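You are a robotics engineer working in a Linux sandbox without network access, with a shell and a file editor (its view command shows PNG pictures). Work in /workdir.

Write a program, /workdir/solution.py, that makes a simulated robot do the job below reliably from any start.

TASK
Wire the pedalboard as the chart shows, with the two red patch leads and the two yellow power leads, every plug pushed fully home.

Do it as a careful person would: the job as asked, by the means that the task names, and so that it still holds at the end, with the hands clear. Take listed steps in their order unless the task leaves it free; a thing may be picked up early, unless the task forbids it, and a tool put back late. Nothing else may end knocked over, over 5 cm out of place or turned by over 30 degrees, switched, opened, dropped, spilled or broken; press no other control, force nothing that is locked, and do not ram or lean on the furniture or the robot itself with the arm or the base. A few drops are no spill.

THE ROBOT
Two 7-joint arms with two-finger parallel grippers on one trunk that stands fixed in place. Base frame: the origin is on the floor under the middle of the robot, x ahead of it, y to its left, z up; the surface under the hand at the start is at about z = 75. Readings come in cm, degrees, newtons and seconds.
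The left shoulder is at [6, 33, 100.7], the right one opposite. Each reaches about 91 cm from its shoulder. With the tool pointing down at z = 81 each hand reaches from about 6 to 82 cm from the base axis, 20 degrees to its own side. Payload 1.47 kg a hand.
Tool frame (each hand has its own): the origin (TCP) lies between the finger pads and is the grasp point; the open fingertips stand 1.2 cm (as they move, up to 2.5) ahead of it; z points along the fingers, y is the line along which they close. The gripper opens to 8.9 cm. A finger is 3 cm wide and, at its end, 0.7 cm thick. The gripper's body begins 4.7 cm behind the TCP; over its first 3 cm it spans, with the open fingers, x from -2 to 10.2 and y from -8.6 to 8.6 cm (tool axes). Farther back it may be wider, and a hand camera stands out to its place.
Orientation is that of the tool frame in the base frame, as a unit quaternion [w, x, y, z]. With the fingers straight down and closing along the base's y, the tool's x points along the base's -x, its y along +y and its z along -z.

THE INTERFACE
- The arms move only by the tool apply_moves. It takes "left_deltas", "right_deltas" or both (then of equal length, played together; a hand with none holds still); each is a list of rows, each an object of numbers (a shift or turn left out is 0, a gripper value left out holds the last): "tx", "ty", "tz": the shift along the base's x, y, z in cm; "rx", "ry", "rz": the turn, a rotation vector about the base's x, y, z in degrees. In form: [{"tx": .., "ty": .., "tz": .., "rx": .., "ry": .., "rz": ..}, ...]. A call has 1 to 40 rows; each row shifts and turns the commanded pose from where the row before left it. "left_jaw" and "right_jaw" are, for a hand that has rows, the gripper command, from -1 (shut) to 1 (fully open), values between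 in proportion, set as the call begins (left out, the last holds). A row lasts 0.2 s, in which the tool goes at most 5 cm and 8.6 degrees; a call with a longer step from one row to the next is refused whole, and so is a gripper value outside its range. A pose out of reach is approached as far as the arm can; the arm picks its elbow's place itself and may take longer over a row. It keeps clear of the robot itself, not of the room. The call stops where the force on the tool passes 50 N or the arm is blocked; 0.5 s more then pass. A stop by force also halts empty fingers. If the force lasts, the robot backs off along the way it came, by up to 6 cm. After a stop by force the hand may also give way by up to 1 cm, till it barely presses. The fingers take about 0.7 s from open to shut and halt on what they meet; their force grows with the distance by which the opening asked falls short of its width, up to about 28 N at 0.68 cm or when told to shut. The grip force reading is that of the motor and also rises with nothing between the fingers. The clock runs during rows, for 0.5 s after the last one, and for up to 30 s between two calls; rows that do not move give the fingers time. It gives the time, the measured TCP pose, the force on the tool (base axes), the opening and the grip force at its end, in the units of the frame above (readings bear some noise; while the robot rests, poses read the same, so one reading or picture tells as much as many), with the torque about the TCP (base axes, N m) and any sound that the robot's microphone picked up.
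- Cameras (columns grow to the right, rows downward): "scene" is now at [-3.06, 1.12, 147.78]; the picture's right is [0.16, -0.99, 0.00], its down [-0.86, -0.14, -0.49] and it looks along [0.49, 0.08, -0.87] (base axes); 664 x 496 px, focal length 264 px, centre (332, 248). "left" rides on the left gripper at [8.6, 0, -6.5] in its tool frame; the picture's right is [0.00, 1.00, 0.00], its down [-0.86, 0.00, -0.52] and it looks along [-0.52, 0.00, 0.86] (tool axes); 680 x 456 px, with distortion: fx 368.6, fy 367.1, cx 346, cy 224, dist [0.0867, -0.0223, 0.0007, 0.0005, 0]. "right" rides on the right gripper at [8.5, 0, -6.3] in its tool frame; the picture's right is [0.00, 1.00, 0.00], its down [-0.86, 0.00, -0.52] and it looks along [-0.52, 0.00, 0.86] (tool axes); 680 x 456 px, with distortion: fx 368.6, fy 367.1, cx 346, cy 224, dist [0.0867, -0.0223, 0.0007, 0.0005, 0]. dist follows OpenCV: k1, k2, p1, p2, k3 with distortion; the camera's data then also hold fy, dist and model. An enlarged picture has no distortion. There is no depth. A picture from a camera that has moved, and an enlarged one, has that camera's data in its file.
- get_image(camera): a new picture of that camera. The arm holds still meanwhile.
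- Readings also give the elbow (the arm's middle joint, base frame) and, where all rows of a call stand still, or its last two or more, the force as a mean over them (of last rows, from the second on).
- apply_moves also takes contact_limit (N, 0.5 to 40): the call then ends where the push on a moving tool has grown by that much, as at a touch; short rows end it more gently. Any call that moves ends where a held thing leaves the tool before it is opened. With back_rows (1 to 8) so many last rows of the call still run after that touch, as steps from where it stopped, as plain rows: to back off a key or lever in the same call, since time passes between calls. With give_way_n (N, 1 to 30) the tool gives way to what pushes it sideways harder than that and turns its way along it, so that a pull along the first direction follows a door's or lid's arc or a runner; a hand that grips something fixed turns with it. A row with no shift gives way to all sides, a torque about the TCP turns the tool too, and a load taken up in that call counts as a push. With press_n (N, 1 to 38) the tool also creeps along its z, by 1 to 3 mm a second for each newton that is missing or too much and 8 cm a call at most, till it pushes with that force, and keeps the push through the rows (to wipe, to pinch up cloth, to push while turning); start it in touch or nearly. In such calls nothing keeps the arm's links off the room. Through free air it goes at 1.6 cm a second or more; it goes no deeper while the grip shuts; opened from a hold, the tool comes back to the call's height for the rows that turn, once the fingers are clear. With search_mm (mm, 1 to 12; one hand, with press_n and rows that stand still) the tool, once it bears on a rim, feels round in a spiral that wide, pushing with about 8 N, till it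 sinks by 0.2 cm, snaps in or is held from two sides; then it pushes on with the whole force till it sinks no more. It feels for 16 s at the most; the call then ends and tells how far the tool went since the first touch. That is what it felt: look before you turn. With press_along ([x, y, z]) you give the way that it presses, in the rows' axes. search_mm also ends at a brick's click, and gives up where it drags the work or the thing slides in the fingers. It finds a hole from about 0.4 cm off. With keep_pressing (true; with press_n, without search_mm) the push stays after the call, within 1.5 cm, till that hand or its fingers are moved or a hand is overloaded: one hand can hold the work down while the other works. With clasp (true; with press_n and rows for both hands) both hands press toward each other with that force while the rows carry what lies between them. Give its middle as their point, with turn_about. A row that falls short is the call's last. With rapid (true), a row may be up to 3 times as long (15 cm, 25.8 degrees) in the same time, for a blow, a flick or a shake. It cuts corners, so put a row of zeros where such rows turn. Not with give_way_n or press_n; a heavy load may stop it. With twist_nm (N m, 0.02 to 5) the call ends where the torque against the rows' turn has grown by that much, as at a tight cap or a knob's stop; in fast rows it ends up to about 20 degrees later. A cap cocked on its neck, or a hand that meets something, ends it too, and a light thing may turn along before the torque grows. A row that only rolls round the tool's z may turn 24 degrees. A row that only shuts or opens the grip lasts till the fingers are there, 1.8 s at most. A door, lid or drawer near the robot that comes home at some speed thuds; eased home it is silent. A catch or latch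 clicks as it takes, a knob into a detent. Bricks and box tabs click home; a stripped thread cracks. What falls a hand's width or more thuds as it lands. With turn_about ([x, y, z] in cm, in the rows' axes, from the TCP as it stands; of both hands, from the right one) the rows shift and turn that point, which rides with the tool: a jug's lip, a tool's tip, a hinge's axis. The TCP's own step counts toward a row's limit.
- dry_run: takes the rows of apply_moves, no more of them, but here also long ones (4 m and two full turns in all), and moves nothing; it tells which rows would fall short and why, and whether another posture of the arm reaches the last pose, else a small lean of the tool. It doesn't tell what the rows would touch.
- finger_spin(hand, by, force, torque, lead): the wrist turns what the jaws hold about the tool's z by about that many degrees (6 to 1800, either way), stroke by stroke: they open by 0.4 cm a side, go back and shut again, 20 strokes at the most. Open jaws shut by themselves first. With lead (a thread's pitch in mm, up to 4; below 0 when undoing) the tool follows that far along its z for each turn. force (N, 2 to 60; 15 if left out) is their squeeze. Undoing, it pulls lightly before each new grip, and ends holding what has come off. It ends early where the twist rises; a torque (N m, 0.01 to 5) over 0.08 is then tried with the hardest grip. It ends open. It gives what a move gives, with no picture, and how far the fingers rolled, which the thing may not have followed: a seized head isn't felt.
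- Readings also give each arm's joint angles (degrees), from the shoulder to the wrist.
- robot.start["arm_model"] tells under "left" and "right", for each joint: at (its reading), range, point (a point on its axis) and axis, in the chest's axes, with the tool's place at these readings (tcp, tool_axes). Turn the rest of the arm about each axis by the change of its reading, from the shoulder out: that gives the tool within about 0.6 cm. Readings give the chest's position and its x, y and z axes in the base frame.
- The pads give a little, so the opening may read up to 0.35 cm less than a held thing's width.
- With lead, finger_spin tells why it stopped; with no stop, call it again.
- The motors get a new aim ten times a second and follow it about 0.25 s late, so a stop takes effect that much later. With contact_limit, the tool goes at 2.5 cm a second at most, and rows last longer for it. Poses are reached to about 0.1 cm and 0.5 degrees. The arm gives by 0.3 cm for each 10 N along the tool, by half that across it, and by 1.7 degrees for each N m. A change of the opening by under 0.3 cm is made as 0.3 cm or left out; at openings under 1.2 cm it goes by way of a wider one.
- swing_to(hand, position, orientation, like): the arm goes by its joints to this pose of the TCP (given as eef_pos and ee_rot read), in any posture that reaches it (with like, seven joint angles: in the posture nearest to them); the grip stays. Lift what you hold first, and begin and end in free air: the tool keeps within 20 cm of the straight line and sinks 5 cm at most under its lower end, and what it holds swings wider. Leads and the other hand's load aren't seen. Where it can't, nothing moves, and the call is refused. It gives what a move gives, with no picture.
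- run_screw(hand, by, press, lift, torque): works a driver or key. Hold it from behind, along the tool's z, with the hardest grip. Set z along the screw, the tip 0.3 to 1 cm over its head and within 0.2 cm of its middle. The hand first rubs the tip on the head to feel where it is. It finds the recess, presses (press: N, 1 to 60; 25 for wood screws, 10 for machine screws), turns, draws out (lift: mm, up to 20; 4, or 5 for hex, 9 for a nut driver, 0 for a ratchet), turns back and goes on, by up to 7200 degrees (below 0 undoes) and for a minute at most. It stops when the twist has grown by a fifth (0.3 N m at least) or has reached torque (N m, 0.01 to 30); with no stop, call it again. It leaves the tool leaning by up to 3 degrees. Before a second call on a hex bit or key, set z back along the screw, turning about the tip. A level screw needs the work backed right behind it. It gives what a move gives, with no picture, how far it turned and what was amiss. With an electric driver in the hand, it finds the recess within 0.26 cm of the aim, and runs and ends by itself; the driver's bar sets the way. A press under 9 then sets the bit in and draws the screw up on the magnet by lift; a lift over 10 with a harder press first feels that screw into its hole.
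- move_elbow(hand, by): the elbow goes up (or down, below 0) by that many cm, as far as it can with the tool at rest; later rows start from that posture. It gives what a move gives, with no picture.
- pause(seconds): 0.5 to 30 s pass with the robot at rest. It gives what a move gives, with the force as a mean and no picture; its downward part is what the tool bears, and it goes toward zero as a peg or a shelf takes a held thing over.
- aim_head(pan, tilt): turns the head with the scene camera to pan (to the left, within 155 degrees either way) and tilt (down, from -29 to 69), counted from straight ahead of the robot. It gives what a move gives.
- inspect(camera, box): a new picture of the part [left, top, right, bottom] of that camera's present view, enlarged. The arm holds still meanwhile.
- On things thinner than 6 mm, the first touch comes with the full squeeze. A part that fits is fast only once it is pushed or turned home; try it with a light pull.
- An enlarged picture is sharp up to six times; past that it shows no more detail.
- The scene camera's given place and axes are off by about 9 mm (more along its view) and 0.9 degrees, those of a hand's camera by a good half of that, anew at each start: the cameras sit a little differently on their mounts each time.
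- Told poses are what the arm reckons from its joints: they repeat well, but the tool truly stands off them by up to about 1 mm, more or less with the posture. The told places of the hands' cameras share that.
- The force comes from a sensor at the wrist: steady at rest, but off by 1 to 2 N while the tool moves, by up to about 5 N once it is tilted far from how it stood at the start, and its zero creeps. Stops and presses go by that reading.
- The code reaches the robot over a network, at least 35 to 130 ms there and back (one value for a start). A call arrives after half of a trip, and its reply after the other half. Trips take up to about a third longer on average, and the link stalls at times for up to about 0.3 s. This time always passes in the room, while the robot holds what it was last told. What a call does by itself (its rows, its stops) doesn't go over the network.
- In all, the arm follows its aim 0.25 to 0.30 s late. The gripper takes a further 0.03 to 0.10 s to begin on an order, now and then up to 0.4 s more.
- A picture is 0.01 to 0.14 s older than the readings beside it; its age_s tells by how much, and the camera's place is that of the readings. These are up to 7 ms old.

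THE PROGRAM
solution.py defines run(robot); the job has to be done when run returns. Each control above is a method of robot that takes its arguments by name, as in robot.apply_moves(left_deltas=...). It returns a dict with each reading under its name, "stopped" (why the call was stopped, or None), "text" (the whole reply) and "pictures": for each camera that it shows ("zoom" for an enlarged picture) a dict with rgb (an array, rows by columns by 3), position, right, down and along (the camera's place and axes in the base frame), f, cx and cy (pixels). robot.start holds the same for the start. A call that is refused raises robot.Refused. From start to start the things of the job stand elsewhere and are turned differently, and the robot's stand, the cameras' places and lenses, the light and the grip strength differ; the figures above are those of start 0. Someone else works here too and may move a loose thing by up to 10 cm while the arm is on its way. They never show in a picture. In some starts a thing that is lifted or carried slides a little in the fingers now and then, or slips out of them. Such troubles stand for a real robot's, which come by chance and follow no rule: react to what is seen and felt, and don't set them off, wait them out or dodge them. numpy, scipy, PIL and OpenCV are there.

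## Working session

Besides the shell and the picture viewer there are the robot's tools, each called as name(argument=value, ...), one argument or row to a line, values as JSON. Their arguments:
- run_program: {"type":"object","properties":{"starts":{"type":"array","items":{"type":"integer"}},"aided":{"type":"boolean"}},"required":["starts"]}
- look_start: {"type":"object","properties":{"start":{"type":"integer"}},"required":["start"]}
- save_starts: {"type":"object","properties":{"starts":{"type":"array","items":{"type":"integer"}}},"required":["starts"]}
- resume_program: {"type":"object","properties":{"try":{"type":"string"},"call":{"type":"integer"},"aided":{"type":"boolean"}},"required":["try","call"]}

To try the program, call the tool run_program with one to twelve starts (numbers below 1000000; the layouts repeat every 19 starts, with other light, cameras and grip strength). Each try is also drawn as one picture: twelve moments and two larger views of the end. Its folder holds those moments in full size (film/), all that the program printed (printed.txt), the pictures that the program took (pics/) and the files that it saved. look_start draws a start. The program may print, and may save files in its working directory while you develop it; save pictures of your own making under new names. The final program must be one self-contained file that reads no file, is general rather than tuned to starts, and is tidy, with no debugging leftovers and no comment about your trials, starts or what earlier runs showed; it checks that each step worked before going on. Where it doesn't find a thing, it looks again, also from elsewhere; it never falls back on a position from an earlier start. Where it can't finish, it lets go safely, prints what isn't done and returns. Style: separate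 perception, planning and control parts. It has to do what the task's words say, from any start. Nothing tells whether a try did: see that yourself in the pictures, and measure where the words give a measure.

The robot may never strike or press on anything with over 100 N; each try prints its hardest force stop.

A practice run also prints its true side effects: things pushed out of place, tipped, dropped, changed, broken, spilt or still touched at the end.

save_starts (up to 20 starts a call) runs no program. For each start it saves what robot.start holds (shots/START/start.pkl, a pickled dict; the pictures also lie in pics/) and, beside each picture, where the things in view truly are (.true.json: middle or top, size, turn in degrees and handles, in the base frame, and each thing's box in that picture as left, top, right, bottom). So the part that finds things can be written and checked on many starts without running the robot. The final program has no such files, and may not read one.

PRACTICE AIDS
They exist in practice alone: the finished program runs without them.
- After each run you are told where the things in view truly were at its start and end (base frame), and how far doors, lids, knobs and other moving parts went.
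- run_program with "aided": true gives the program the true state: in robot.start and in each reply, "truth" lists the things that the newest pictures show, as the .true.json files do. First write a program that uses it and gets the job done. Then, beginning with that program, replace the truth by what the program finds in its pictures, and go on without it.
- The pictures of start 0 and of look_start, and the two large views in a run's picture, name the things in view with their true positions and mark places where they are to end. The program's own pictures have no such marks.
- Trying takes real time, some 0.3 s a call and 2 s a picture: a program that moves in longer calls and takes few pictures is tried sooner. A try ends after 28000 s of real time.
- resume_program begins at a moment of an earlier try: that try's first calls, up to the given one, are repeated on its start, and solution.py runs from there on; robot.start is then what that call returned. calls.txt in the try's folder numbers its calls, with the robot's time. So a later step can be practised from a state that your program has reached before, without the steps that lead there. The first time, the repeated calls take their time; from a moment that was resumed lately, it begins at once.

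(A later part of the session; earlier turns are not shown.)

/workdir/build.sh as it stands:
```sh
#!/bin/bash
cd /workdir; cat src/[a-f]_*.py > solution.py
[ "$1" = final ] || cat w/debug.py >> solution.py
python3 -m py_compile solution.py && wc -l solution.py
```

```bash
cd /workdir && ./build.sh final && sed -n 1,470p solution.py
```

```text
2179 solution.py
"""Wire a pedalboard as its chart shows, with two red patch leads and two yellow power leads.

The file has four parts: geometry, perception (pictures to facts), planning (facts to the next
step) and control (steps to motions). Lengths are in cm, angles in degrees, forces in newtons.
"""
import itertools
from contextlib import suppress
from dataclasses import astuple, dataclass, replace
from functools import cached_property

import cv2
import numpy as np
from scipy import ndimage, optimize
from scipy.spatial.transform import Rotation

# ======================================================================================
# Geometry: the parts of the job, frames and cameras
# ======================================================================================

UP = np.array([0.0, 0.0, 1.0])
HANDS = ("left", "right")
SIDE = {"left": 1, "right": -1}
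OTHER = {"left": "right", "right": "left"}
TABLE_Z = 75.0


@dataclass(frozen=True)
class Kind:
    """A kind of lead: the sizes of its plugs, its cable and the rings of its socket.

    `push` is more than a plug needs to go home, and as much as the hand may bring to bear.
    """
    colour: str
    shaft: float
    shaft_radius: float
    barrel: float
    radius: float
    boot: float
    boot_radius: float
    boot_end: float
    cable: float
    cable_radius: float
    rings: tuple
    push: float


JACK = Kind("red", 3.0, 0.3175, 3.0, 0.7, 1.2, 0.56, 0.29, 23.7, 0.22, (0.36, 0.78), 24.0)
POWER = Kind("yellow", 1.0, 0.275, 2.4, 0.5, 1.2, 0.4, 0.23, 37.6, 0.17, (0.33, 0.44, 0.62), 17.0)
KINDS = (JACK, POWER)

# Sockets from left to right: place along the board's front (left is positive) and kind.
SOCKETS = {
    "fuzz IN": (22.4, JACK), "fuzz OUT": (14.8, JACK),
    "chorus IN": (10.0, JACK), "chorus DC": (6.2, POWER), "chorus OUT": (2.4, JACK),
    "delay IN": (-2.4, JACK), "delay DC": (-6.2, POWER), "delay OUT": (-10.0, JACK),
    "supply 18V": (-14.8, POWER), "supply 12V": (-18.6, POWER), "supply 9V": (-22.4, POWER),
}
SOCKET_HEIGHT = 5.4
PEDAL_PITCH = 12.4
PEDAL_HEIGHT = 8.0
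BOARD_HALF_LENGTH = 25.4

# A hand's camera in the tool's frame: its place, and its picture's right, down and along.
CAMERA = np.array([8.6, 0.0, -6.5])
CAMERA_AXES = np.array([[0.0, 1.0, 0.0], [-0.855, 0.0, -0.519], [-0.519, 0.0, 0.855]])
FINGER_REACH = 2.52       # from the TCP to the tips of nearly shut fingers
FINGER_HALF_WIDTH = 1.5
FINGER_THICKNESS = 0.7
GRIP_SETBACK = 1.8        # from the front of a plug's barrel to the middle of the pads


def unit(vector):
    return vector / np.maximum(np.linalg.norm(vector, axis=-1, keepdims=True), 1e-9)


def heading(yaw, pitch=0.0):
    """Unit vector with that compass angle and that rise."""
    yaw, pitch = np.radians(np.broadcast_arrays(yaw, pitch))
    return np.stack([np.cos(yaw) * np.cos(pitch), np.sin(yaw) * np.cos(pitch), np.sin(pitch)], -1)


def yaw_of(vector):
    return np.degrees(np.arctan2(vector[..., 1], vector[..., 0]))


def wrap(angle):
    return (angle + 180.0) % 360.0 - 180.0


def gap(a, b):
    """Level distance between points."""
    return np.linalg.norm(a[..., :2] - b[..., :2], axis=-1)


@dataclass(frozen=True)
class Board:
    """The board's frame: u runs out of its front, v to the left, h up from the table."""
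    x: float
    y: float
    table: float
    yaw: float

    @property
    def inward(self):
        return heading(self.yaw)

    def at(self, u, v, h=0.0):
        u, v, h = (np.asarray(c, float)[..., None] for c in (u, v, h))
        origin = np.array([self.x, self.y, self.table])
        return origin - u * self.inward + v * heading(self.yaw + 90) + h * UP

    def local(self, points):
        axes = np.array([-self.inward, heading(self.yaw + 90), UP])
        return (points - np.array([self.x, self.y, self.table])) @ axes.T

    def socket(self, name):
        return self.at(0.0, SOCKETS[name][0], SOCKET_HEIGHT)

    def moved_from(self, other):
        return max(gap(self.at(0, v), other.at(0, v)) for v in (-22.0, 22.0))


@dataclass(frozen=True, eq=False)
class Plug:
    """A plug: `neck` is on its axis where boot and barrel meet; `axis` points to the tip."""
    kind: Kind
    neck: np.ndarray
    axis: np.ndarray
    socket: str = None

    def at(self, along):
        return self.neck + np.asarray(along, float)[..., None] * self.axis

    @property
    def tip(self):
        return self.at(self.kind.barrel + self.kind.shaft)

    @property
    def tail(self):
        return self.at(-self.kind.boot)


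@dataclass(eq=False)
class Lead:
    """A lead: its plugs as far as seen, and its cable from the first of them on."""
    kind: Kind
    plugs: list
    cable: np.ndarray

    @property
    def sockets(self):
        return [plug.socket for plug in self.plugs if plug.socket]

    def cable_from(self, plug):
        return self.cable if plug is self.plugs[0] else self.cable[::-1]


@dataclass(frozen=True, eq=False)
class Pose:
    """A tool pose, fingers down: the hand's camera stands out along `yaw`, raised by `tilt`.

    The yaw counts whole turns, as the wrist does.
    """
    position: np.ndarray
    yaw: float
    tilt: float = 0.0
    lean: float = 0.0

    @property
    def axes(self):
        turn = Rotation.from_euler("ZXY", [self.yaw, self.lean, -self.tilt], degrees=True)
        return turn.as_matrix() @ np.diag([1.0, -1.0, -1.0])

    def shifted(self, shift):
        return replace(self, position=self.position + shift)

    def at_height(self, z):
        return self.shifted(UP * (z - self.position[2]))

    def place(self, plug):
        """A plug given in the tool's frame, in the base frame."""
        return Plug(plug.kind, self.position + self.axes @ plug.neck, self.axes @ plug.axis)


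class View:
    """A picture with its camera; `mount` is the camera's shift and turn from its told pose."""

    def __init__(self, picture, mount=np.zeros(6)):
        self.picture = picture
        self.rgb = picture["rgb"]
        axes = np.array([picture["right"], picture["down"], picture["along"]], float).T
        self.position = np.array(picture["position"], float) + axes @ mount[:3]
        self.axes = axes @ Rotation.from_rotvec(mount[3:], degrees=True).as_matrix()
        self.focal = np.array([picture["f"], picture.get("fy", picture["f"])], float)
        self.centre = np.array([picture["cx"], picture["cy"]], float)
        self.distortion = picture.get("dist", (0.0,) * 5)
        self.size = np.array(self.rgb.shape[1::-1])

    def project(self, points):
        local = (points - self.position) @ self.axes
        depth = np.maximum(local[..., 2], 1e-3)
        x, y = np.clip(local[..., 0] / depth, -1.8, 1.8), np.clip(local[..., 1] / depth, -1.8, 1.8)
        k1, k2, p1, p2, k3 = self.distortion
        r = x * x + y * y
        gain = 1 + r * (k1 + r * (k2 + r * k3))
        bent = [x * gain + 2 * p1 * x * y + p2 * (r + 2 * x * x),
                y * gain + 2 * p2 * x * y + p1 * (r + 2 * y * y)]
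        return np.stack(bent, -1) * self.focal + self.centre

    def margin(self, points):
        """How far inside the picture the points fall, in pixels."""
        pixels = self.project(points)
        return np.minimum(pixels, self.size - 1 - pixels).min(-1)

    def sample(self, points):
        """The colours seen at a two-dimensional grid of points."""
        pixels = self.project(points).astype(np.float32)
        colours = cv2.remap(self.rgb.astype(np.float32), pixels[..., 0], pixels[..., 1],
                            cv2.INTER_CUBIC, borderMode=cv2.BORDER_REPLICATE)
        return np.clip(colours, 0, 255)

    def box(self, points):
        """The part of the picture that holds the points."""
        pixels = self.project(np.reshape(points, (-1, 3)))
        low = np.clip(pixels.min(0), 0, self.size - 20)
        return [int(c) for c in np.r_[low, np.clip(pixels.max(0), low + 20, self.size)]]

    def onto(self, points, z):
        """Where the lines of sight through the points meet the level plane at z."""
        rays = points - self.position
        return self.position + rays * ((z - self.position[2]) / rays[..., 2:])


# ======================================================================================
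# Perception: the board, its sockets and the cameras' mounts
# ======================================================================================

# How far a camera may sit off its told pose: shifts and turns in its own axes.
NO_MOUNT = np.zeros(6)
HAND_PLAY = (0.6, 0.6, 1.0, 0.6, 0.6, 0.6)
HEAD_PLAY = (0.6, 0.6, 1.2, 0.9, 0.9, 0.9)


def white_balanced(rgb):
    """The picture with its palest bright parts made neutral."""
    rgb = rgb.astype(np.float32)
    paleness = rgb.min(-1)
    white = np.median(rgb[paleness >= np.percentile(paleness, 96)], axis=0) + 1
    return rgb * (200 / white)


def colour_blobs(rgb, least):
    """Masks of the orange, blue and green patches of a picture, one list for each colour."""
    hue, saturation, value = cv2.split(cv2.cvtColor(white_balanced(rgb), cv2.COLOR_RGB2HSV))
    blobs = []
    for low, high, rich in ((12, 40, 0.68), (185, 230, 0.33), (85, 160, 0.3)):
        mask = (hue > low) & (hue < high) & (saturation > rich) & (value > 45)
        labels, count = ndimage.label(ndimage.binary_opening(mask, np.ones((3, 3))))
        sizes = np.bincount(labels.ravel(), minlength=count + 1)
        blobs.append([labels == k for k in range(1, count + 1) if sizes[k] >= least])
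    return blobs


def find_board(view):
    """The rough pose of the board from its row of orange, blue and green pedals, or None."""
    step = 0.25
    x, y = np.meshgrid(np.arange(90, 20, -step), np.arange(70, -70, -step), indexing="ij")
    plane = np.dstack([x, y, np.full_like(x, TABLE_Z + PEDAL_HEIGHT)])
    top = view.sample(plane) * (view.margin(plane) > 0)[..., None]
    middles = [[np.array(cv2.minAreaRect(plane[blob][:, :2].astype(np.float32))[0])
                for blob in blobs if blob.sum() * step ** 2 < 200]
               for blobs in colour_blobs(top, 40 / step ** 2)]
    rows = [(orange, blue, green) for orange, blue, green in itertools.product(*middles)
            if abs(gap(orange, green) - 2 * PEDAL_PITCH) + gap(orange + green, 2 * blue) < 4.5]
    if not rows:
        return None
    orange, blue, green = min(rows, key=lambda row: row[1][0])
    yaw = wrap(yaw_of(orange - green) - 90)
    middle = Board(*(orange + blue + green) / 3, TABLE_Z, yaw)
    return Board(*middle.at(3.3, -PEDAL_PITCH / 2), yaw)


def ring_scores(image, step):
    """For each kind of socket, how well its rings fit round each pixel (-1 to 1)."""
    smooth = cv2.GaussianBlur(np.sqrt(image + 4), (0, 0), 1.0)
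    gx, gy = cv2.Sobel(smooth, -1, 1, 0) / 8, cv2.Sobel(smooth, -1, 0, 1) / 8
    even, odd = (gx * gx - gy * gy).sum(-1), (2 * gx * gy).sum(-1)
    norm = np.hypot(even, odd) + 0.01
    reach = int(0.9 / step)
    y, x = np.mgrid[-reach:reach + 1, -reach:reach + 1]
    radius, angle = np.hypot(x, y), np.arctan2(y, x)
    scores = {}
    for kind in KINDS:
        weight = sum(np.exp(-0.5 * (radius - ring / step) ** 2) / ring for ring in kind.rings)
        weight /= weight.sum()
        scores[kind] = (cv2.filter2D(even / norm, -1, weight * np.cos(2 * angle))
                        + cv2.filter2D(odd / norm, -1, weight * np.sin(2 * angle)))
    return scores


def find_rings(view, board, slack):
    """The sockets seen on the board's front, each as its kind and v + ih from the row's middle."""
    step = 0.03
    v = np.arange(-24 - slack, 24 + slack, step)
    h = np.arange(-1.2 - slack, 1.2 + slack, step)
    front = board.at(0.0, v[None, :], SOCKET_HEIGHT + h[:, None])
    scores = ring_scores(view.sample(front), step)
    best = np.maximum(scores[JACK], scores[POWER]) * (view.margin(front) > 10)
    labels, _ = ndimage.label(best > 0.55)
    rings = []
    for rows, columns in ndimage.find_objects(labels):
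        peak = best[rows, columns]
        if peak.max() > 0.68:
            i, j = ndimage.center_of_mass(np.maximum(peak - 0.8 * peak.max(), 0))
            kind = max(KINDS, key=lambda k: scores[k][rows, columns].max())
            rings.append((kind, complex(v[columns.start] + j * step, h[rows.start] + i * step)))
    return rings


def find_sockets(view, board, slack):
    """Pixels of the open sockets, by name; each is sought within `slack` of its place."""
    matches = [(name, place, seen) for kind, seen in find_rings(view, board, slack)
               for name, (place, wanted) in SOCKETS.items()
               if kind is wanted and abs(seen - place) < slack]
    if slack > 1:
        rows = [[]]
        for (_, place_a, a), (_, place_b, b) in itertools.combinations(matches, 2):
            if abs(place_a - place_b) > 4 and abs((a - b) / (place_a - place_b) - 1) < 0.16:
                scale = (a - b) / (place_a - place_b)
                rows.append([m for m in matches if abs(a + scale * (m[1] - place_a) - m[2]) < 0.35])
        matches = max(rows, key=lambda row: sum(1 - 0.02 * abs(m[2] - m[1]) for m in row))
        matches = matches if len(matches) >= 4 else []
    return {name: view.project(board.at(0.0, seen.real, SOCKET_HEIGHT + seen.imag))
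            for name, _, seen in matches}


def socket_misses(sightings, board, mount):
    """Errors of (picture, socket pixels) pairs against a board pose, in mm at the socket."""
    misses = [np.zeros((0, 2))]
    for picture, found in sightings:
        if found:
            view = View(picture, mount)
            points = np.array([board.socket(name) for name in found])
            scale = 10 * np.linalg.norm(points - view.position, axis=1)[:, None] / view.focal
            misses.append((view.project(points) - list(found.values())) * scale)
    return np.concatenate(misses)


@dataclass
class Fit:
    """A board pose and camera mount, with the number of socket sightings that bear them out."""
    board: Board
    mount: np.ndarray
    support: int


def fit_sockets(pictures, board, mount, board_play, mount_play, slacks):
    """Fit the board pose and a camera's mount to the sockets in that camera's pictures.

    The two plays say how far each number may be expected to lie from the value given.
    """
    start = np.r_[board.x, board.y, board.table, board.yaw, mount]
    play = np.r_[board_play, mount_play]
    change = np.zeros(10)

    def unpack(change):
        values = start + change * play
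        return Board(*values[:4]), values[4:]

    for slack in slacks:
        board, mount = unpack(change)
        sightings = [(p, find_sockets(View(p, mount), board, slack)) for p in pictures]
        for outlier in (3 * slack, 0.3):
            change = optimize.least_squares(
                lambda c: np.r_[socket_misses(sightings, *unpack(c)).ravel(), 0.15 * c],
                change, loss="cauchy", f_scale=outlier).x
    board, mount = unpack(change)
    misses = np.linalg.norm(socket_misses(sightings, board, mount), axis=1)
    return Fit(board, mount, int((misses < 0.7).sum()))


def first_fit(picture, board):
    """The board as one picture of a hand's camera shows it, from a pose that may be well off."""
    fits = [fit_sockets([picture], Board(*board.at(u, 0), board.yaw), NO_MOUNT, (3, 3, 0, 3),
                        HAND_PLAY, (7, 0.6)) for u in (0, -2, 2, -4, 4)]
    return max(fits, key=lambda fit: fit.support).board


def fit_rig(pictures, board):
    """The board by both hands' pictures and each camera's mount by it; None if they disagree."""
    fits = {hand: fit_sockets(pictures[hand], board, NO_MOUNT, (3, 3, 0, 3), HAND_PLAY, (4, 0.5))
            for hand in HANDS}
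    left, right = fits["left"].board, fits["right"].board
    board = Board(*np.mean([astuple(left), astuple(right)], axis=0))
    fits = {hand: fit_sockets(pictures[hand], board, fit.mount, np.zeros(4), HAND_PLAY, (0.6,))
            for hand, fit in fits.items()}
    fits["scene"] = fit_sockets(pictures["scene"], board, NO_MOUNT, np.zeros(4), HEAD_PLAY,
                                (7, 0.5))
    if min(fit.support for fit in fits.values()) < 16 or left.moved_from(right) > 0.7:
        return None
    return board, {camera: fit.mount for camera, fit in fits.items()}


# ======================================================================================
# Perception: the chart
# ======================================================================================

def box_corners(mask, along):
    """Top left, top right, bottom right and bottom left corner of a box in a picture."""
    pixels = np.argwhere(mask)[:, ::-1].astype(float)
    right, down = pixels @ along, pixels @ np.array([-along[1], along[0]])
    return [pixels[np.argsort(a * right + b * down)[-4:]].mean(0)
            for a, b in ((-1, -1), (1, -1), (1, 1), (-1, 1))]


def flatten_chart(rgb):
    """The chart seen square on, 100 pixels from box to box, for each row of boxes in view."""
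    flat_corners = np.array([(100 * k + x, y) for k in range(3)
                             for x, y in ((6, 10), (94, 10), (94, 90), (6, 90))], float)
    blobs = [[(np.argwhere(blob).mean(0)[::-1], blob) for blob in group]
             for group in colour_blobs(rgb, 600)]
    for row in itertools.product(*blobs):
        orange, blue, green = (middle for middle, _ in row)
        if gap(orange + green, 2 * blue) < 0.15 * gap(orange, green):
            corners = np.concatenate([box_corners(blob, unit(green - orange)) for _, blob in row])
            to_flat, _ = cv2.findHomography(corners, flat_corners)
            if to_flat is not None:
                yield cv2.warpPerspective(white_balanced(rgb), to_flat, (420, 200))


def drawn_links(flat):
    """The pairs of sockets that a wire of their kind's colour joins: down, across and up."""
    hue, saturation, value = cv2.split(cv2.cvtColor(flat, cv2.COLOR_RGB2HSV))
    inked = (saturation > 0.45) & (value > 60)
    wires = {JACK: inked & ((hue < 12) | (hue > 340)), POWER: inked & (hue > 38) & (hue < 68)}
    columns = {name: round(200 - place * 100 / PEDAL_PITCH) for name, (place, _) in SOCKETS.items()}
    top = 98

    def unbroken(run):
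        return ndimage.maximum_filter1d(run, 11).all() and run.mean() > 0.75

    links = []
    for a, b in itertools.combinations(SOCKETS, 2):
        kind = SOCKETS[a][1]
        if kind is SOCKETS[b][1]:
            wire = ndimage.maximum_filter(wires[kind], 3)
            drops = [wire[:, columns[name] - 6:columns[name] + 7].any(1) for name in (a, b)]
            if any(unbroken(wire[row, columns[a]:columns[b]])
                   and all(unbroken(drop[top:row]) for drop in drops) for row in range(108, 168)):
                links.append((a, b))
    return links


def read_chart(rgb):
    """The four pairs of sockets that the chart joins, or None where it can't be read."""
    for flat in flatten_chart(rgb):
        links = drawn_links(flat)
        ends = {name for link in links for name in link}
        if len(links) == 4 and all(sum(SOCKETS[n][1] is kind for n in ends) == 4 for kind in KINDS):
            return links
    return None


# ======================================================================================
# Perception: plugs and cables
# ======================================================================================

def ramp(value, none, full):
    return np.clip((value - none) / (full - none), 0, 1)
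```

```bash
cd /workdir && sed -n 470,925p solution.py
```

```text
class TableMap:
    """The table as seen from above in some views, laid out on a grid in the board's frame.

    Its layers tell for each cell how surely it shows red cable, yellow cable, anything else that
    stands out from the top (`solid`), and whether the bare top lies there or round about (`top`).
    """

    def __init__(self, views, board, u_range, v_range, step):
        self.board, self.step = board, step
        self.corner = np.array([u_range[0], v_range[0]])
        u, v = np.arange(*u_range, step), np.arange(*v_range, step)
        self.points = board.at(u[:, None], v[None, :], 0.45)
        self.layers = {name: np.zeros(self.points.shape[:2], np.float32)
                       for name in ("red", "yellow", "solid", "top", "seen")}
        best = np.full(self.points.shape[:2], 2.0)
        for view in views:
            margin = view.margin(self.points)
            better = margin > best
            if better.sum() > 100:
                best[better] = margin[better]
                for name, layer in self._classify(view.sample(self.points), margin > 0).items():
                    self.layers[name][better] = layer[better]

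    def _classify(self, rgb, seen):
        small = cv2.resize(rgb, None, fx=self.step / 0.3, fy=self.step / 0.3,
                           interpolation=cv2.INTER_AREA)
        ground = cv2.resize(cv2.medianBlur(small.astype(np.uint8), 23), rgb.shape[1::-1])
        clear = int(np.clip((4.0 - self.corner[0]) / self.step, 0, len(ground) - 1))
        ground = ground.astype(np.float32)[np.maximum(np.arange(len(ground)), clear)]
        usual = np.median(rgb[seen], axis=0)
        floor = 0.12 * max(usual.mean(), 50)
        r, g, b = np.moveaxis(np.log(cv2.GaussianBlur(rgb, (0, 0), 0.6) + floor)
                              - np.log(ground + floor), -1, 0)
        red = ramp(r - g, 0.3, 0.6) * ramp(r, -0.6, -0.3) * ramp(g - b, 0.6, 0.3)
        yellow = ramp(g - b, 0.3, 0.6) * ramp(g, -0.45, -0.15) * ramp(r - g, 0.35, 0.15)
        contrast = np.maximum(abs(r + g + b) / 3 / 0.42, (b - r) / 0.26)
        solid = ramp(contrast, 0.5, 1.0) * (1 - np.maximum(red, yellow))
        top = ground.mean(-1) > 0.45 * usual.mean()
        return {"red": red, "yellow": yellow, "solid": solid, "top": top, "seen": seen}

    @cached_property
    def _edge_distance(self):
        off = (self.layers["top"] < 0.5) & (self.board.local(self.points)[..., 0] > 12)
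        off[-1] = True
        return ndimage.distance_transform_edt(~off) * self.step

    def inland(self, points):
        """How far points lie from the table's front edge."""
        return self.look_up(self._edge_distance, points[None])[0]

    def cover(self, kind):
        """Where a cable of the other colour may hide a lead of this kind."""
        return self.layers["yellow" if kind is JACK else "red"]

    def cells(self, points):
        return (self.board.local(points)[..., :2] - self.corner) / self.step

    def look_up(self, layer, points):
        """The values of a layer, given as an array or by name, at points; 0 off the map."""
        layer = self.layers[layer] if isinstance(layer, str) else layer
        return ndimage.map_coordinates(layer, np.moveaxis(self.cells(points), -1, 0), order=0)


def patch(along, across):
    """Sample places on both sides of a plug's axis, as (along, across) from its neck."""
    return np.array([(a, sign * c) for a in along for c in across for sign in (1, -1)])


def plug_match(table, kind, necks, yaws):
    """How well the map shows a plug (0 to 1) for each pair of a neck and a yaw."""
    forward, sideways = heading(yaws)[:, None], heading(yaws + 90)[:, None]

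    def share(layer, places, hidden=0.0):
        points = necks[:, None] + places[:, :1] * forward + places[:, 1:] * sideways
        shown = table.look_up(layer, points)
        if hidden:
            shown = np.maximum(shown, hidden * table.look_up(table.cover(kind), points))
        return shown.mean(1)

    front, tip = kind.barrel, kind.barrel + kind.shaft
    barrel, shaft = np.linspace(0.3, front - 0.25, 7), np.linspace(front + 0.2, tip - 0.15, 5)
    boot = share(kind.colour, patch((-1.3, -1.0, -0.7, -0.3), (0.08,)), 0.8)
    boot *= share(kind.colour, patch((-0.45, -0.3, -0.15), (0.72 * kind.boot_radius,)), 0.6)
    body = share("solid", patch(barrel, (0.2 * kind.radius, 0.65 * kind.radius)), 0.6)
    pin = share("solid", patch(shaft, (0.05, 0.18)), 0.6)
    spill = share(kind.colour, patch((0.12, 0.3), (0.1, 0.3)))
    flanks = share("solid", np.r_[patch(barrel, (kind.radius + 0.25,)), patch(shaft, (0.6,)),
                                  patch((tip + 0.4, tip + 0.8), (0.0, 0.3))])
    return boot * body ** 0.7 * (0.6 + 0.4 * pin) * (1 - 0.7 * spill) * (1 - 0.7 * flanks)


def find_plugs(table, kind, eye):
    """The plugs that lie on the map with their scores, best first; `eye` is the camera's place."""
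    stride = max(1, round(0.16 / table.step))
    coloured = table.layers[kind.colour] > 0.5
    reach = round(0.3 / table.step)
    ends = (ndimage.binary_dilation(coloured, iterations=stride)
            & (ndimage.uniform_filter(table.layers["solid"], 2 * reach + 1) > 0.2))
    necks = table.points[::stride, ::stride][ends[::stride, ::stride]]
    turns = np.arange(0.0, 360.0, 10.0)
    necks, yaws = np.repeat(necks, len(turns), axis=0), np.tile(turns, len(necks))
    scores = plug_match(table, kind, necks, yaws)
    fine = np.array(list(itertools.product(*[np.linspace(-1, 1, 9)] * 3)))
    found = []
    while len(found) < 8 and len(scores) and scores.max() > 0.2:
        best = scores.argmax()
        near_necks = necks[best] + fine * [0.24, 0.24, 0]
        near_yaws = yaws[best] + fine[:, 2] * 10
        match = plug_match(table, kind, near_necks, near_yaws)
        weight = np.maximum(match - 0.93 * match.max(), 1e-9)
        neck, yaw = weight @ near_necks / weight.sum(), weight @ near_yaws / weight.sum()
        ray = eye - neck
        neck = neck + ray * (table.board.table + kind.radius - neck[2]) / ray[2]
        found.append((match.max(), Plug(kind, neck, heading(yaw))))
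        scores[(gap(necks, necks[best]) < 0.7)
               | ((gap(necks, necks[best]) < 1.6) & (abs(wrap(yaws - yaw)) < 100)
                  & (abs((necks - necks[best]) @ heading(yaw + 90)) < 0.7))] = 0
    return sorted(found, key=lambda entry: -entry[0])


def follow_cable(table, support, start, yaw, length):
    """Beam search along a cable; for each half centimetre, the places, yaws, costs and parents."""
    turns = np.array([-30.0, -19, -11, -5, 0, 5, 11, 19, 30])
    places, yaws, totals = np.tile(start, (3, 1)), yaw + np.array([-12.0, 0, 12]), np.zeros(3)
    steps = [(places, yaws, totals, None)]
    for _ in range(int(2 * length)):
        parents = np.repeat(np.arange(len(yaws)), len(turns))
        turn = np.tile(turns, len(yaws))
        yaws = yaws[parents] + turn
        places = places[parents] + 0.5 * heading(yaws)
        totals = totals[parents] + 1 - table.look_up(support, places) + (turn / 30) ** 2
        order = np.argsort(totals)
        cell = np.round(np.c_[places[order, :2] / 0.2, yaws[order] % 360 / 10]) @ [1e6, 1e2, 1]
        keep = order[np.sort(np.unique(cell, return_index=True)[1])[:700]]
        places, yaws, totals = places[keep], yaws[keep], totals[keep]
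        steps.append((places, yaws, totals, parents[keep]))
    return steps


def traced_path(steps, step, index):
    path = []
    for places, _, _, parents in steps[step::-1]:
        path.append(places[index])
        index = None if parents is None else parents[index]
    return np.array(path[::-1])


def same_plug(a, b):
    if a.socket or b.socket:
        return a.socket == b.socket
    return a.kind is b.kind and gap(a.neck, b.neck) < 1.0 and a.axis @ b.axis > 0.9


def raised_cable(path, plugs, view, board):
    """A path on the map as a cable in space: it comes down from each socket to the table."""
    along = np.arange(len(path)) / 2
    height = np.full(len(path), 0.2)
    for plug, run in zip(plugs, (along, along[::-1])):
        if plug.socket:
            droop = np.cos(np.pi / 2 * np.minimum(run / 16, 1)) ** 2
            height = np.maximum(height, SOCKET_HEIGHT * droop)
    return view.onto(path, board.table + height[:, None])


def join_plugs(table, view, plugs, known):
    """Sort plugs of one kind into leads by following their cables; `known` are earlier leads."""
    if not plugs:
        return []
    kind = plugs[0].kind
    own = ndimage.gaussian_filter(table.layers[kind.colour], 0.12 / table.step)
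    cover = np.maximum.reduce([table.layers[name] for name in ("red", "yellow", "solid")])
    cover = ndimage.maximum_filter(cover * (table.layers[kind.colour] < 0.2), 3)
    support = np.maximum(np.minimum(own / 0.65, 1), 0.55 * cover)
    level = table.points[0, 0, 2]
    starts = [view.onto(plug.tail, level) for plug in plugs]
    yaws = [yaw_of(start - view.onto(plug.neck, level)) for start, plug in zip(starts, plugs)]
    beams = [follow_cable(table, support, start, yaw, 1.2 * kind.cable)
             for start, yaw in zip(starts, yaws)]
    owners = [next((lead for lead in known for old in lead.plugs if same_plug(plug, old)), None)
              for plug in plugs]

    def route(i, j):
        options = []
        for step, (places, headings, totals, _) in enumerate(beams[i]):
            total = totals + 3 * gap(places, starts[j]) + abs(wrap(headings - yaws[j] + 180)) / 45
            misfit = max(0.0, abs(step / 2 / kind.cable - 0.97) - 0.12)
            options.append((total.min() + 20 * misfit, step, total.argmin()))
        total, step, index = min(options)
        return total, traced_path(beams[i], step, index)

    def open_route(i):
        step = min(range(int(2 * kind.cable)), key=lambda k: beams[i][k][2][0] - 0.45 * k)
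        return traced_path(beams[i], step, 0)

    gains, paths = {}, {}
    for i, j in itertools.combinations(range(len(plugs)), 2):
        (there, path), (back, way_back) = route(i, j), route(j, i)
        paths[i, j] = path if there <= back else way_back[::-1]
        gains[i, j] = 0.7 * kind.cable - min(there, back)
        if owners[i] and owners[i] is owners[j]:
            gains[i, j] += 25 if len(owners[i].sockets) == 2 else 8
        elif owners[i] and owners[j] and plugs[i].socket and plugs[j].socket:
            gains[i, j] -= 100
        elif any(owner and len(owner.plugs) == 2 for owner in (owners[i], owners[j])):
            gains[i, j] -= 4 if owners[i] and owners[j] else 1
    choices = [()] + [(pair,) for pair in paths] + [
        (a, b) for a, b in itertools.combinations(paths, 2) if not set(a) & set(b)]
    pairs = max(choices, key=lambda choice: sum(gains[pair] for pair in choice))
    groups = [([plugs[i], plugs[j]], paths[i, j]) for i, j in pairs]
    groups += [([plug], open_route(i)) for i, plug in enumerate(plugs)
               if not any(i in pair for pair in pairs)]
    return [Lead(kind, ends, raised_cable(path, ends, view, table.board)) for ends, path in groups]


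def plug_in_socket(board, name, proud=0.0):
    """The plug that sits in a socket and stands out by `proud` more than when fully home."""
    kind = SOCKETS[name][1]
    return Plug(kind, board.socket(name) - (kind.barrel + proud) * board.inward, board.inward, name)


def standing_proud(table, view, name):
    """How far the plug in a socket is short of home, by its boot; None where none shows."""
    kind, level = SOCKETS[name][1], table.points[0, 0, 2]
    step = 0.04
    offsets = np.arange(-1.6, kind.shaft + 1.0, step)
    crest = plug_in_socket(table.board, name).at(-offsets) + UP * kind.boot_radius
    across = heading(table.board.yaw + 90) * np.array([-0.1, 0, 0.1])[:, None, None]
    colour = table.look_up(kind.colour, view.onto(crest + across, level)).mean(0)
    window = int(0.8 / step)
    rise = np.convolve(colour, np.r_[np.ones(window), -np.ones(window)], "same") / window
    rise[:window] = rise[-window:] = 0
    return offsets[rise.argmax()] - step / 2 if rise.max() > 0.6 else None


@dataclass
class Survey:
    """All that one round of pictures shows; `proud` has an entry for each socket with a plug."""
    board: Board
    view: View
    table: TableMap
    leads: list
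    proud: dict

    @property
    def missing(self):
        """How many of the eight plugs weren't found."""
        return 8 - sum(len(lead.plugs) for lead in self.leads)


def filled_sockets(table, views, expected):
    """The sockets that have a plug, each with how far it is short of home, if that shows."""
    empty = {name for view in views for name in find_sockets(view, table.board, 0.4)}
    proud = {name: standing_proud(table, views[0], name) for name in SOCKETS if name not in empty}
    return {name: by for name, by in proud.items()
            if name in expected or (by is not None and -0.4 < by < 0.7 * SOCKETS[name][1].shaft)}


def survey_table(views, board, known, proud=None):
    """Find the plugs on the table, those in sockets unless given, and the cables between them."""
    table = TableMap(views, board, (-4.0, 33.0), (-42.0, 42.0), 0.08)
    view, old_plugs = views[0], [plug for lead in known for plug in lead.plugs]
    if proud is None:
        proud = filled_sockets(table, views, [old.socket for old in old_plugs])
    plugs = [plug_in_socket(board, name, by or 0.0) for name, by in proud.items()]
    taken = [view.onto(plug.at(np.linspace(-2, 3, 11)), board.table) for plug in plugs]
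    found = [(score + 0.12 * any(same_plug(plug, old) for old in old_plugs), plug)
             for kind in KINDS for score, plug in find_plugs(table, kind, view.position)]
    for score, plug in sorted(found, key=lambda entry: -entry[0]):
        kind, middle = plug.kind, plug.at(plug.kind.barrel / 2)
        if (score > 0.52 and sum(other.kind is kind for other in plugs) < 4
                and board.local(plug.neck)[0] > 1.0
                and all(gap(points, middle).min() > 0.7 for points in taken)):
            plugs.append(plug)
            taken.append(plug.at(np.linspace(0, kind.barrel + kind.shaft, 13)))
    leads = [lead for kind in KINDS for lead in
             join_plugs(table, view, [plug for plug in plugs if plug.kind is kind], known)]
    return Survey(board, view, table, leads, proud)


def close_look(view, board, plug):
    """The plug as a hand's camera shows it near the place expected, or None."""
    u, v, _ = board.local(plug.at(1.5))
    table = TableMap([view], board, (u - 8, u + 8), (v - 8, v + 8), 0.05)
    near = [seen for score, seen in find_plugs(table, plug.kind, view.position)
            if score > 0.4 and gap(seen.neck, plug.neck) < 2.2 and seen.axis @ plug.axis > 0.9]
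    return min(near, key=lambda seen: gap(seen.neck, plug.neck), default=None)


# ---- plugs in the air ----

def plug_outline(kind, necks, axes, eye, nudge):
    """Points along the edges that plugs show to an eye, moved along those edges by `nudge`."""
    necks, axes = necks[:, None], axes[:, None]
    ball = kind.barrel + kind.shaft - kind.shaft_radius
    side = unit(np.cross(axes, necks - eye))
    forward = unit(np.cross(necks + ball * axes - eye, side))

    def flanks(start, end, radii, count):
        share = np.linspace(0, 1, count)[:, None] + nudge
        middle = necks + (start + share * (end - start)) * axes
        radius = radii[0] + share * (radii[1] - radii[0])
        return [middle + radius * side, middle - radius * side]

    def arc(along, radius, middle, spread, count):
        angle = np.radians(np.linspace(-spread, spread, count))[:, None] + nudge
        return [necks + along * axes + radius * (np.cos(angle) * middle + np.sin(angle) * side)]

    near = np.cross(axes, side)
    return np.concatenate(
        arc(ball, kind.shaft_radius, forward, 75, 11)
        + flanks(ball, kind.barrel + 0.2, [kind.shaft_radius] * 2, 8)
        + arc(kind.barrel, kind.radius, near, 75, 7)
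        + flanks(kind.barrel - 0.1, 0.1, [kind.radius] * 2, 12)
        + arc(0.0, kind.boot_radius, near, 70, 6)
        + flanks(-0.1, -kind.boot, (kind.boot_radius, kind.boot_end), 7)
        + arc(-kind.boot, kind.boot_end, near, 60, 4)
        + flanks(-kind.boot - 0.1, -kind.boot - 0.7, [kind.cable_radius] * 2, 4), axis=1)


class Edges:
    """The directions of the edges in a view, at the scale of a plug that is near a place."""

    def __init__(self, view, place, offset=0.0):
        self.view, self.offset = view, offset
        scale = view.focal[0] / np.linalg.norm(place - view.position)
        smooth = cv2.GaussianBlur(np.sqrt(view.rgb.astype(np.float32) + 4), (0, 0),
                                  max(0.03 * scale, 0.8))
        gx, gy = (cv2.Sobel(smooth, -1, *order) * scale / 400 for order in ((1, 0), (0, 1)))
        norm = (gx * gx + gy * gy).sum(-1) ** 0.85 + 0.02
        self.even, self.odd = (gx * gx - gy * gy).sum(-1) / norm, (2 * gx * gy).sum(-1) / norm

    def match(self, kind, necks, axes):
        """The outlines of these plugs, and how well they follow the edges at each point."""
        view = self.view
        points, on = (plug_outline(kind, necks, axes, view.position, by) for by in (0.0, 0.02))
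        here, there = view.project(points) + self.offset, view.project(on) + self.offset
        angle = 2 * np.arctan2(there[..., 0] - here[..., 0], here[..., 1] - there[..., 1])
        even, odd = values_at(self.even, here), values_at(self.odd, here)
        return points, even * np.cos(angle) + odd * np.sin(angle)


def values_at(layer, pixels):
    return ndimage.map_coordinates(layer, [pixels[..., 1], pixels[..., 0]], order=1)


def best_guess(merit, guesses, spread, rounds):
    """The row with the greatest merit, by ever finer random changes to the best guesses so far."""
    random = np.random.default_rng(0)
    for shrink in 0.6 ** np.arange(rounds):
        best = guesses[np.argsort(-merit(guesses))[:80]]
        changes = random.normal(size=(960, len(spread))) * spread * shrink
        guesses = np.r_[best, best.repeat(12, axis=0) + changes]
    return best[:1]


def yellowness(view):
    r, g, b = np.moveaxis(np.log(cv2.GaussianBlur(view.rgb, (0, 0), 0.7) + 6.0), -1, 0)
    return ramp(g - b, 0.55, 0.9) * ramp(abs(r - g - 0.15), 0.45, 0.3)


def boot_match(view, yellow, necks, axes):
    """How well a view shows the yellow boot of each of these power plugs (0 to 1)."""
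    side = unit(np.cross(axes, necks - view.position))
    frames = np.stack([axes, side, np.cross(axes, side)], 1)

    def share(along, across, radius):
        places = patch(along, across)
        points = np.c_[places, np.sqrt(np.maximum(radius ** 2 - places[:, 1] ** 2, 0))] @ frames
        return values_at(yellow, view.project(necks[:, None] + points)).mean(1)

    boot = share((-1.5, -1.1, -0.7), (0.06,), 0.2) * share((-0.4, -0.15), (0.05, 0.25), 0.36)
    return (boot * (1 - share((0.1, 0.25, 0.6, 1.5), (0.15,), POWER.radius))
            * (1 - 0.7 * share((-1.0, -0.3), (0.6,), 0.0)))


def hanging_plug(views, place):
    """The power plug that hangs near a place, as a near and a far view show it; else None.

    A kink in the cable may hold the plug well off the plumb line. A guess is a point in the boot,
    the plug's slope along x and y, and how far the second view's line of sight passes that point.
    """
    yellows, edges = [yellowness(view) for view in views], [Edges(view, place) for view in views]
    steps = np.arange(-6.0, 6.0, 0.2)
    points = place + np.stack(np.meshgrid(steps, steps, steps), -1).reshape(-1, 3)
    for view, yellow in zip(views, yellows):
        points = points[values_at(yellow, view.project(points)) > 0.4]
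    if not len(points):
        return None
    past = unit(np.cross(*(place - view.position for view in views)))

    def plugs(guesses, k):
        axes = unit(guesses[:, [3, 4, 4]] * [1, 1, 0] - UP)
        return guesses[:, :3] + 0.3 * axes + k * guesses[:, 5:] * past, axes

    def boots(guesses):
        return np.prod([boot_match(views[k], yellows[k], *plugs(guesses, k)) for k in (0, 1)], 0)

    def merit(guesses):
        outlines = sum(edges[k].match(POWER, *plugs(guesses, k))[1].mean(1) for k in (0, 1))
        return (boots(guesses) + outlines) / 2 - 0.1 * guesses[:, 5] ** 2

    random = np.random.default_rng(0)
    guesses = np.c_[random.choice(points, 30000), random.normal(0, (0.45, 0.45, 0.2), (30000, 3))]
    guesses = guesses[np.argsort(-boots(guesses))[:4000]]
    best = best_guess(merit, guesses, np.full(6, 0.12), 7)
    (neck,), (axis,) = plugs(best, 0)
    return Plug(POWER, neck, axis) if merit(best)[0] > 0.45 else None


def past_finger(points, eye, pose, radius):
    """How clearly an eye sees points past the near finger of a hand shut on that radius, 0 to 1."""
    points, eye = (points - pose.position) @ pose.axes, (eye - pose.position) @ pose.axes
    rays, clear = eye - points, 1.0
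    for face in np.sign(eye[1]) * np.array([radius, radius + FINGER_THICKNESS + 0.2]):
        x, _, z = np.moveaxis(points + rays * (face - points[..., 1:2]) / rays[..., 1:2], -1, 0)
        clear = np.minimum(clear, np.maximum(abs(x) - FINGER_HALF_WIDTH, z - FINGER_REACH))
    return ramp(clear, 0.0, 0.15)


def held_plug(view, offset, pose, expected):
    """Fit the plug in a hand's fingers to a picture from the side, and give the fit's strength.

    Both plugs are in the tool's frame, where the pads leave it free to slide and to pitch. It is
    sought near where it is expected, then further off. `offset` is how far, in pixels, things
    show from where they are reckoned to be.
    """
    kind, edges = expected.kind, Edges(view, pose.position, offset)
    lever, play = kind.barrel - GRIP_SETBACK, np.array([0.6, 0.45, 9.0])

    def plugs(changes):
        axes = Rotation.from_euler("y", changes[:, 2:], degrees=True).apply(expected.axis)
        return expected.at(lever) + changes[:, [0, 0, 1]] * [1, 0, 1] - lever * axes, axes

    def strength(changes):
        necks, axes = plugs(changes)
        points, fits = edges.match(kind, pose.position + necks @ pose.axes.T, axes @ pose.axes.T)
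        shown = past_finger(points, view.position, pose, kind.radius)
        return ((fits - 0.15) * shown).sum(1) / np.sqrt(35 * np.maximum(shown.sum(1), 35))

    def merit(changes):
        return strength(changes) - 0.02 * np.log1p((2 * changes / play) ** 2).sum(1)

    random, best = np.random.default_rng(0), np.zeros((1, 3))
    for spread, count in ((0.5, 4000), (1.0, 8000), (2.0, 20000)):
        guesses = np.clip(random.laplace(0, spread, (count, 3)), -4.5, 4.5) * play
        best = best_guess(merit, np.r_[best, guesses], 0.2 * play, 6)
        if strength(best)[0] > 0.5:
            break
    (neck,), (axis,) = plugs(best)
    return Plug(kind, neck, axis), strength(best)[0]


# ======================================================================================
# Planning: which plug next, with which hand, and by which way
```

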